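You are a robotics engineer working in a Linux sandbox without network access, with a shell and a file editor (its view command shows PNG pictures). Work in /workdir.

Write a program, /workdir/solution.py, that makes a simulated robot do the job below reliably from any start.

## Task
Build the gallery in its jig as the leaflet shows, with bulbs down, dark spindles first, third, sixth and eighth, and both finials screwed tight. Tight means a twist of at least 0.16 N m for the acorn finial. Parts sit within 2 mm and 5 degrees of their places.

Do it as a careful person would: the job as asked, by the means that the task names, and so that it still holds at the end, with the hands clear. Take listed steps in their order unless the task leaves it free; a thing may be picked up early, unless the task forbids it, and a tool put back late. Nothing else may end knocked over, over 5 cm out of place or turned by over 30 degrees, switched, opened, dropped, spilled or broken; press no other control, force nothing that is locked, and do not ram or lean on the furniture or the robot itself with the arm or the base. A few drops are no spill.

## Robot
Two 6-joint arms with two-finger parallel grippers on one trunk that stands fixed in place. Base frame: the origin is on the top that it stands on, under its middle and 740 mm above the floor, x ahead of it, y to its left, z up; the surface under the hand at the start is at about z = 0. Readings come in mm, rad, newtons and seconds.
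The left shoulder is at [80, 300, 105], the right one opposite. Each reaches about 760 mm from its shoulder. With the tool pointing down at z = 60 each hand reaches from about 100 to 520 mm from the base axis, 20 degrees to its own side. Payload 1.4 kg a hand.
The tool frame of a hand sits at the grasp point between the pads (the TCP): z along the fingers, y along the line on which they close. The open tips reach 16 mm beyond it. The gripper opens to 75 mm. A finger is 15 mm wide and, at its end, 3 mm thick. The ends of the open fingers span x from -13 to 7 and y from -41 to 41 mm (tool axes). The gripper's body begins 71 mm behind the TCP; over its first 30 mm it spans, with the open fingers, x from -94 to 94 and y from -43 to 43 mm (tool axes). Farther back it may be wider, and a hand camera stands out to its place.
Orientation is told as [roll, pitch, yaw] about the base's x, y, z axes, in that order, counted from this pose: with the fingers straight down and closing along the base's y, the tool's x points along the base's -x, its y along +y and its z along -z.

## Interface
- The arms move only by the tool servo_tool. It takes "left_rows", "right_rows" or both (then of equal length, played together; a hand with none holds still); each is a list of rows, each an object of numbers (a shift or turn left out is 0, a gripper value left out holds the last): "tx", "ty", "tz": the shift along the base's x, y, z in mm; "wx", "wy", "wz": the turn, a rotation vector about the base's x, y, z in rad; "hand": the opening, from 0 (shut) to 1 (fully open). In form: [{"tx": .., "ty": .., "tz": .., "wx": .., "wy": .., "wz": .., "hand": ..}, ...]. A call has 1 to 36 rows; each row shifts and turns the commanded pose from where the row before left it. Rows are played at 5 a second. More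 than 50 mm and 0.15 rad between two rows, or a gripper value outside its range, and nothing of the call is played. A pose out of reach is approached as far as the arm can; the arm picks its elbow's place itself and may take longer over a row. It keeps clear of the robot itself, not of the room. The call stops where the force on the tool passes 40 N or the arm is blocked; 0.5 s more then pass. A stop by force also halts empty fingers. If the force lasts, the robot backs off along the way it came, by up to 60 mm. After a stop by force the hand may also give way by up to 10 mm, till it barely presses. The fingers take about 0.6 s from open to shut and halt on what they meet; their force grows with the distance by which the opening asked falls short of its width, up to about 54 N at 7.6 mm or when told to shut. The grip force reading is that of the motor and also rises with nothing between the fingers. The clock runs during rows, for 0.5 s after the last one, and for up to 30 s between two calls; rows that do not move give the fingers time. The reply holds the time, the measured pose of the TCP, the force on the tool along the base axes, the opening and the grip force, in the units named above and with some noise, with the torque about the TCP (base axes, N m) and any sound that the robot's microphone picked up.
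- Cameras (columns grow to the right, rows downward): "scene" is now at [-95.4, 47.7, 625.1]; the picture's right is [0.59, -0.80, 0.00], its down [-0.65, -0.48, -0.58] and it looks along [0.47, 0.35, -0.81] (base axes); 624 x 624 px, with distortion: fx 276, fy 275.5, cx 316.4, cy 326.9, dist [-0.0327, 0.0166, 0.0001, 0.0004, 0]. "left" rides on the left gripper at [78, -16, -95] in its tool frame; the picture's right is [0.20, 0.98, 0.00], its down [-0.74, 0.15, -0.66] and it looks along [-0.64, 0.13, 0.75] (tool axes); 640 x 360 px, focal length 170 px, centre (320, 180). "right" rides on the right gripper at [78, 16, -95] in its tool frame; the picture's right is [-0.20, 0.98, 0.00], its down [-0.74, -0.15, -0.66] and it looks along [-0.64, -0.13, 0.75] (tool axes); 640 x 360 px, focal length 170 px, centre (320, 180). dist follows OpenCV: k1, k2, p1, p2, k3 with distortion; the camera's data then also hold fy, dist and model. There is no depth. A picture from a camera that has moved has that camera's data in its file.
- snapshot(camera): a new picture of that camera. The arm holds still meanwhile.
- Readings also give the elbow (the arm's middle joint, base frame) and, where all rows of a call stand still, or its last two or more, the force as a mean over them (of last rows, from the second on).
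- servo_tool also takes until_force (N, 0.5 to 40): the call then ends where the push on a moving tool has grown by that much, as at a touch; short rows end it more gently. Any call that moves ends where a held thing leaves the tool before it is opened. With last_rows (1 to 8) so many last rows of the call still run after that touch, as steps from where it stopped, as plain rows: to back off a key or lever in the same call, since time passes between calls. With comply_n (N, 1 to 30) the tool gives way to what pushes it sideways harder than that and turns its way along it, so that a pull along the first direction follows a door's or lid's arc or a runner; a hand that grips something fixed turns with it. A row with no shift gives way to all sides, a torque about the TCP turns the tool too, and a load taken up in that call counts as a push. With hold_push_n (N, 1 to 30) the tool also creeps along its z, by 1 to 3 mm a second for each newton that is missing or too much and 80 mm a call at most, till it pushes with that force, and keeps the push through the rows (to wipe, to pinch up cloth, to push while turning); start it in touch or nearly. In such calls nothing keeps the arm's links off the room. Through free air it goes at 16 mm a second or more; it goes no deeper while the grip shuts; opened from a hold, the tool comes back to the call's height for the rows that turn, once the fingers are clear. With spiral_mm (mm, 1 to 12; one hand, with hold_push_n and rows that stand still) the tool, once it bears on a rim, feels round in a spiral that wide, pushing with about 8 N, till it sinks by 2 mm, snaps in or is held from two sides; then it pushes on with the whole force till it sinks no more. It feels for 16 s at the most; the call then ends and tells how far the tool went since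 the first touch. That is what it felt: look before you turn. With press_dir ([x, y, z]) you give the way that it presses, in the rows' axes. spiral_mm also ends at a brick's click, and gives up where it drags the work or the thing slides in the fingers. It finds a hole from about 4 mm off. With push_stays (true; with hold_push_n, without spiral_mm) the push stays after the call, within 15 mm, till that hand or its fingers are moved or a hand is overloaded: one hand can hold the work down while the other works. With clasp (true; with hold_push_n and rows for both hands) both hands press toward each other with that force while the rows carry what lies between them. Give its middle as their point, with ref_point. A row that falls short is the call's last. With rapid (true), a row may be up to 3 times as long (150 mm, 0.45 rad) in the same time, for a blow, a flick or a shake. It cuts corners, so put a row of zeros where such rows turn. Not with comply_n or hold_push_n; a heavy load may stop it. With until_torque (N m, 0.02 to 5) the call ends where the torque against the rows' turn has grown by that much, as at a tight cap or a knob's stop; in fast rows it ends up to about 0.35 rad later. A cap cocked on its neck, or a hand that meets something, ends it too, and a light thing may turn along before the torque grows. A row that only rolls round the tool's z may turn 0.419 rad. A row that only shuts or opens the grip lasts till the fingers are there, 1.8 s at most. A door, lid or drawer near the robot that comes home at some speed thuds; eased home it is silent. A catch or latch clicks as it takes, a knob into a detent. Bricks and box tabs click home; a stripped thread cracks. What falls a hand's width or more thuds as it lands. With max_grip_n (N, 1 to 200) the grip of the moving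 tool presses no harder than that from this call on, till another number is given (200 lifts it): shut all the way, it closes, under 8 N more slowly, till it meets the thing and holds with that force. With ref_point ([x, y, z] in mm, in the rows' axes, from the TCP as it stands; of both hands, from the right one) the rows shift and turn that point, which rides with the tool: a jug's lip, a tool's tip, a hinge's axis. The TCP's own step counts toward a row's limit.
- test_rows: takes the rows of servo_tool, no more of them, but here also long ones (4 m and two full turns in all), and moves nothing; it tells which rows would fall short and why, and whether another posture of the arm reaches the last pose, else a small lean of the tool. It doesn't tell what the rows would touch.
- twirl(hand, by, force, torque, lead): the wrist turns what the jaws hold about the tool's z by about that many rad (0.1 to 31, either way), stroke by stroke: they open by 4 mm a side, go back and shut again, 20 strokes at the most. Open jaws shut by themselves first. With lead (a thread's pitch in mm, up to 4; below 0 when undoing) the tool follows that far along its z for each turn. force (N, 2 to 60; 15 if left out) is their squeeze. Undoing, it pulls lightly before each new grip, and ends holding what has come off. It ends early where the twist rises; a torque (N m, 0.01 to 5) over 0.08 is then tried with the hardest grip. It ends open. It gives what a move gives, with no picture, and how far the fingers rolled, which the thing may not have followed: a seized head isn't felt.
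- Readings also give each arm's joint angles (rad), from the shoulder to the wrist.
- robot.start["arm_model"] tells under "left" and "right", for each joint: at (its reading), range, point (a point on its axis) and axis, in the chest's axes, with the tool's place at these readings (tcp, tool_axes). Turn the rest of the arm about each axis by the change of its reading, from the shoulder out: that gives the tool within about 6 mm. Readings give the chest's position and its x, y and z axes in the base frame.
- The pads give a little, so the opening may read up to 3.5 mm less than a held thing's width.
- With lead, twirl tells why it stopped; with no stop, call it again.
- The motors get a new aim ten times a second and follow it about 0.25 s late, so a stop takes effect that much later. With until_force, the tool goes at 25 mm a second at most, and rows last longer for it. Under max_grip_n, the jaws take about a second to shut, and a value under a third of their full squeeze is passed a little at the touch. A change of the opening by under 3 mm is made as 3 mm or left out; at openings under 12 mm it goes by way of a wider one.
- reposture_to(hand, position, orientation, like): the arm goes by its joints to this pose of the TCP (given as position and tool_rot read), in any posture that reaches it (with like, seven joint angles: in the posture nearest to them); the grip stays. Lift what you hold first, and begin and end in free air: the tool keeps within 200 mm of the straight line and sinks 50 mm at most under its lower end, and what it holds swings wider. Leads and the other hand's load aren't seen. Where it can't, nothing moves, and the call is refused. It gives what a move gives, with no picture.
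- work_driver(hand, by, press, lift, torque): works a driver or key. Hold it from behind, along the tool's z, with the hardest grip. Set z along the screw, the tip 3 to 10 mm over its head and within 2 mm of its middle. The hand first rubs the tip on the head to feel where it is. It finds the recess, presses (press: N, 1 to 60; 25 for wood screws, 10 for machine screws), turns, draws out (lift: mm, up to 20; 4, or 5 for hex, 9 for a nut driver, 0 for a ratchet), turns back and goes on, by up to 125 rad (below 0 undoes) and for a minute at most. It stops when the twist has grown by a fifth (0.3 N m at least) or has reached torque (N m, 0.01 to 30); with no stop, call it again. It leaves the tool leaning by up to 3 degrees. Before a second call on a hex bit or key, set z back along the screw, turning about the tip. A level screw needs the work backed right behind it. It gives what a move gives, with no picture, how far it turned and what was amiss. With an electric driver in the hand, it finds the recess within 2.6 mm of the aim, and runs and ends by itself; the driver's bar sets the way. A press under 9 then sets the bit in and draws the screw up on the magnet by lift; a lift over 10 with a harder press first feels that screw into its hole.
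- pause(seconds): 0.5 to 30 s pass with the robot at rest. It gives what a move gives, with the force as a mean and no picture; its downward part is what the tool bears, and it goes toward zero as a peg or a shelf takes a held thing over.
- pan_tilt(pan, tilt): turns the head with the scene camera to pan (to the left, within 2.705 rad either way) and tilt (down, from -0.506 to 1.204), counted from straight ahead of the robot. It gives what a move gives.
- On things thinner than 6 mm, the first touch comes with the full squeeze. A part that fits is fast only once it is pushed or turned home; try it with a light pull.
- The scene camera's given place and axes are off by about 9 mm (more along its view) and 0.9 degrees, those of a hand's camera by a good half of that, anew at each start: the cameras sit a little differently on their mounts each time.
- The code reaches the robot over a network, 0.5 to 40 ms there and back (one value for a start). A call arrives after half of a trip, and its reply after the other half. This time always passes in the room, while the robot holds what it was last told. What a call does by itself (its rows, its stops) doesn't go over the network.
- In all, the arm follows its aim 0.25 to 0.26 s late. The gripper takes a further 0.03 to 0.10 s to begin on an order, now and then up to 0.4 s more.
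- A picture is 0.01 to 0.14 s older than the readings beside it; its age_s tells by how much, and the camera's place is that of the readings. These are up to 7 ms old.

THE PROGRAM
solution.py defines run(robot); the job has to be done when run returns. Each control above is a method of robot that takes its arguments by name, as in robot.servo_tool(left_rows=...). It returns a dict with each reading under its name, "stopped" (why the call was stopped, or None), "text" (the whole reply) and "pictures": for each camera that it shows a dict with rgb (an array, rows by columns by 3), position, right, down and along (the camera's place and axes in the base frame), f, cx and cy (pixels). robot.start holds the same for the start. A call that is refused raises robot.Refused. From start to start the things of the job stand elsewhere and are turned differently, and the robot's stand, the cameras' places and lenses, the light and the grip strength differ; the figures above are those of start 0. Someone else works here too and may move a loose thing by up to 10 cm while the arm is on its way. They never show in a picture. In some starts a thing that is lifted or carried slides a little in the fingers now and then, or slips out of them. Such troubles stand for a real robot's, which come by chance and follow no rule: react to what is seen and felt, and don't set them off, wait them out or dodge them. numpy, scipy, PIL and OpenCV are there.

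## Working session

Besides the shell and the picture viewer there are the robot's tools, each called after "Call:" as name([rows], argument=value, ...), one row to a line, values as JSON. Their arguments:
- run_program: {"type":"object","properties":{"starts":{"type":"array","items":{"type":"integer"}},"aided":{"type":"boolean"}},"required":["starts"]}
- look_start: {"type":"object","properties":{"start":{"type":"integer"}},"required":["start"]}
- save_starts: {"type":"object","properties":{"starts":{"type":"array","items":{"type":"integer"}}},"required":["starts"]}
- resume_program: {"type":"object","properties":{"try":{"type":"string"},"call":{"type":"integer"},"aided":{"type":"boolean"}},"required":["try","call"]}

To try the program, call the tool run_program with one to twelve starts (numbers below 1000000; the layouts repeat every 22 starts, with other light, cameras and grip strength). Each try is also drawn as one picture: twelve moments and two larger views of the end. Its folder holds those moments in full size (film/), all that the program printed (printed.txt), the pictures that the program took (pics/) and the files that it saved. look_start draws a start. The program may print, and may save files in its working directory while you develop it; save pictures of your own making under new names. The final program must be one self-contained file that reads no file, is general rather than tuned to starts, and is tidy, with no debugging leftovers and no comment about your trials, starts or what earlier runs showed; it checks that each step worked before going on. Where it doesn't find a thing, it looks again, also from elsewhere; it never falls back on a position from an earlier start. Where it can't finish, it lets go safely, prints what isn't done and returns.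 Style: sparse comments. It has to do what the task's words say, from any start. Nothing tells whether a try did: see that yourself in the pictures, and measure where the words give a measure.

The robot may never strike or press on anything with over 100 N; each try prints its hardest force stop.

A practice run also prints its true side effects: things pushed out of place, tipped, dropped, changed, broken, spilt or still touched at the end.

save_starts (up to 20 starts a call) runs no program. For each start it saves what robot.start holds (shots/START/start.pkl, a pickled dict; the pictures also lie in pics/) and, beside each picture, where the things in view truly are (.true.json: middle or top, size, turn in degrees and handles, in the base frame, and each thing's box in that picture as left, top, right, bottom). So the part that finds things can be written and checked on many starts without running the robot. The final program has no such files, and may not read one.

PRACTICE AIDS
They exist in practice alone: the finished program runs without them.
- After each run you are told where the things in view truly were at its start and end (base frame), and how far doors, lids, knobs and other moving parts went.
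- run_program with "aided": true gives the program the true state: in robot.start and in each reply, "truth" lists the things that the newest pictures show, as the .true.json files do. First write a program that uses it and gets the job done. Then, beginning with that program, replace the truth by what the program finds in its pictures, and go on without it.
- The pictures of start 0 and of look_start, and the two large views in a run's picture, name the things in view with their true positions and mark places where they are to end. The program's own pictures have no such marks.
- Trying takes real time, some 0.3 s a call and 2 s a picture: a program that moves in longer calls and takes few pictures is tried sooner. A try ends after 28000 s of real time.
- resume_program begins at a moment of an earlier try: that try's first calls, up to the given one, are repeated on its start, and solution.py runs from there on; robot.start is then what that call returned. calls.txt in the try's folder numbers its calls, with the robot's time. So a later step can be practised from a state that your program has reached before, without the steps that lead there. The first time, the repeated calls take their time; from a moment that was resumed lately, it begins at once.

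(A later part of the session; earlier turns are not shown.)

View /tmp/m1.png

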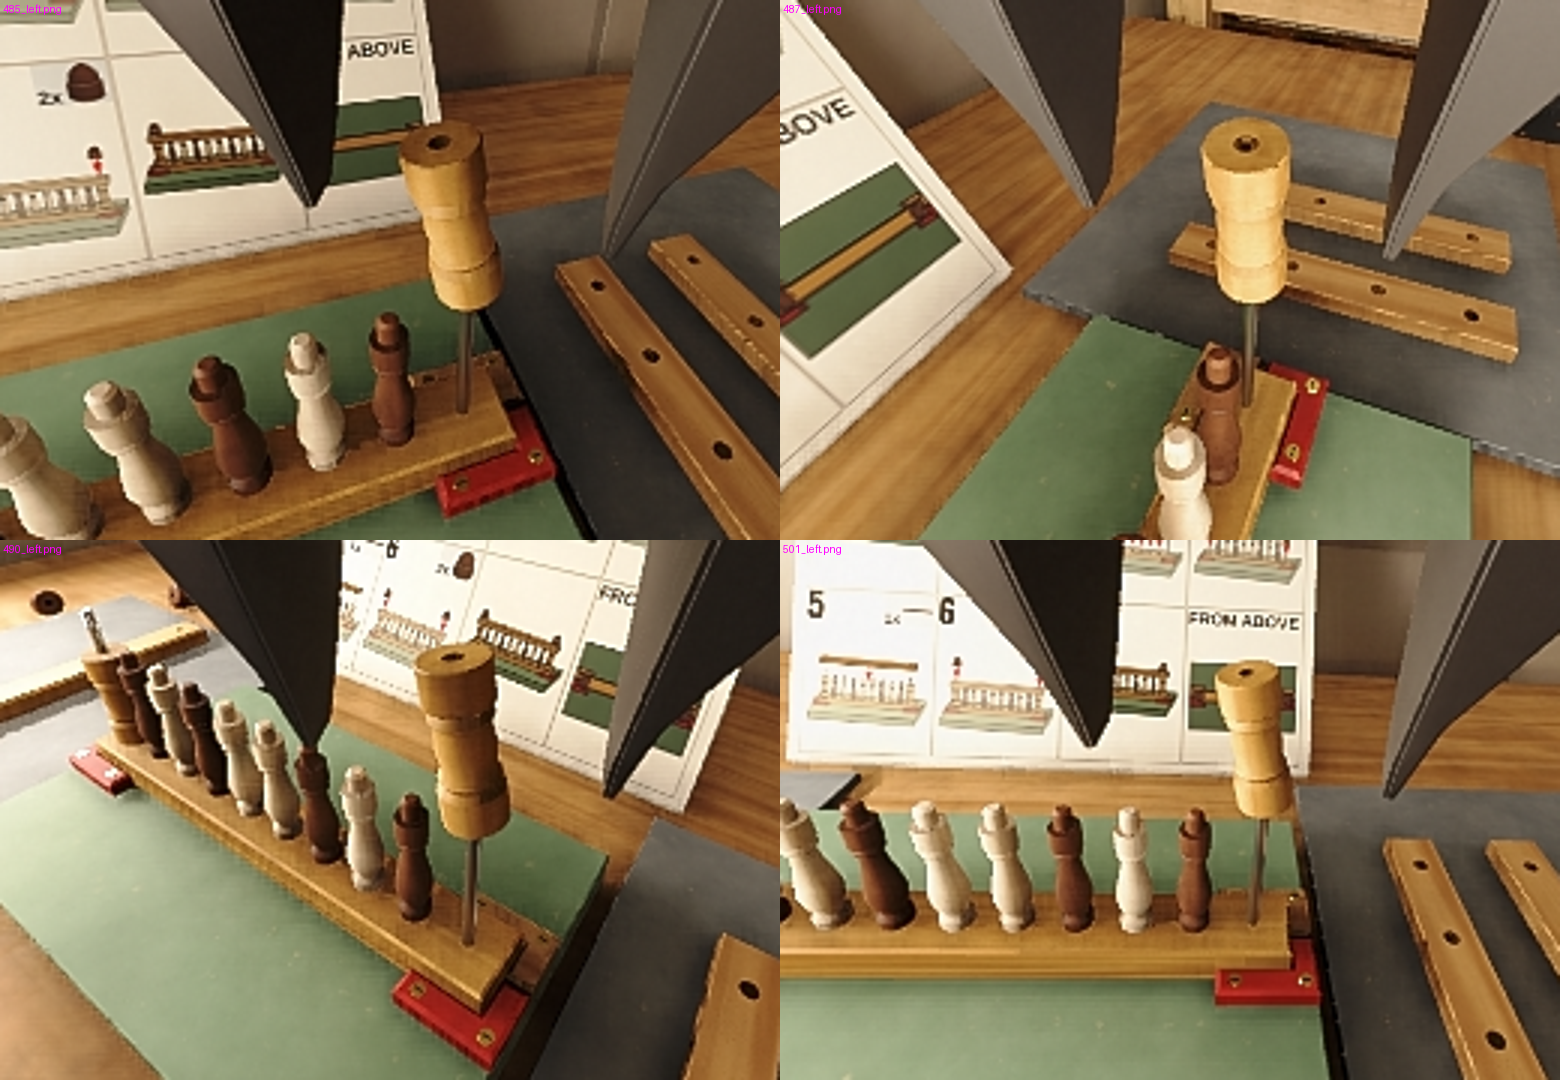

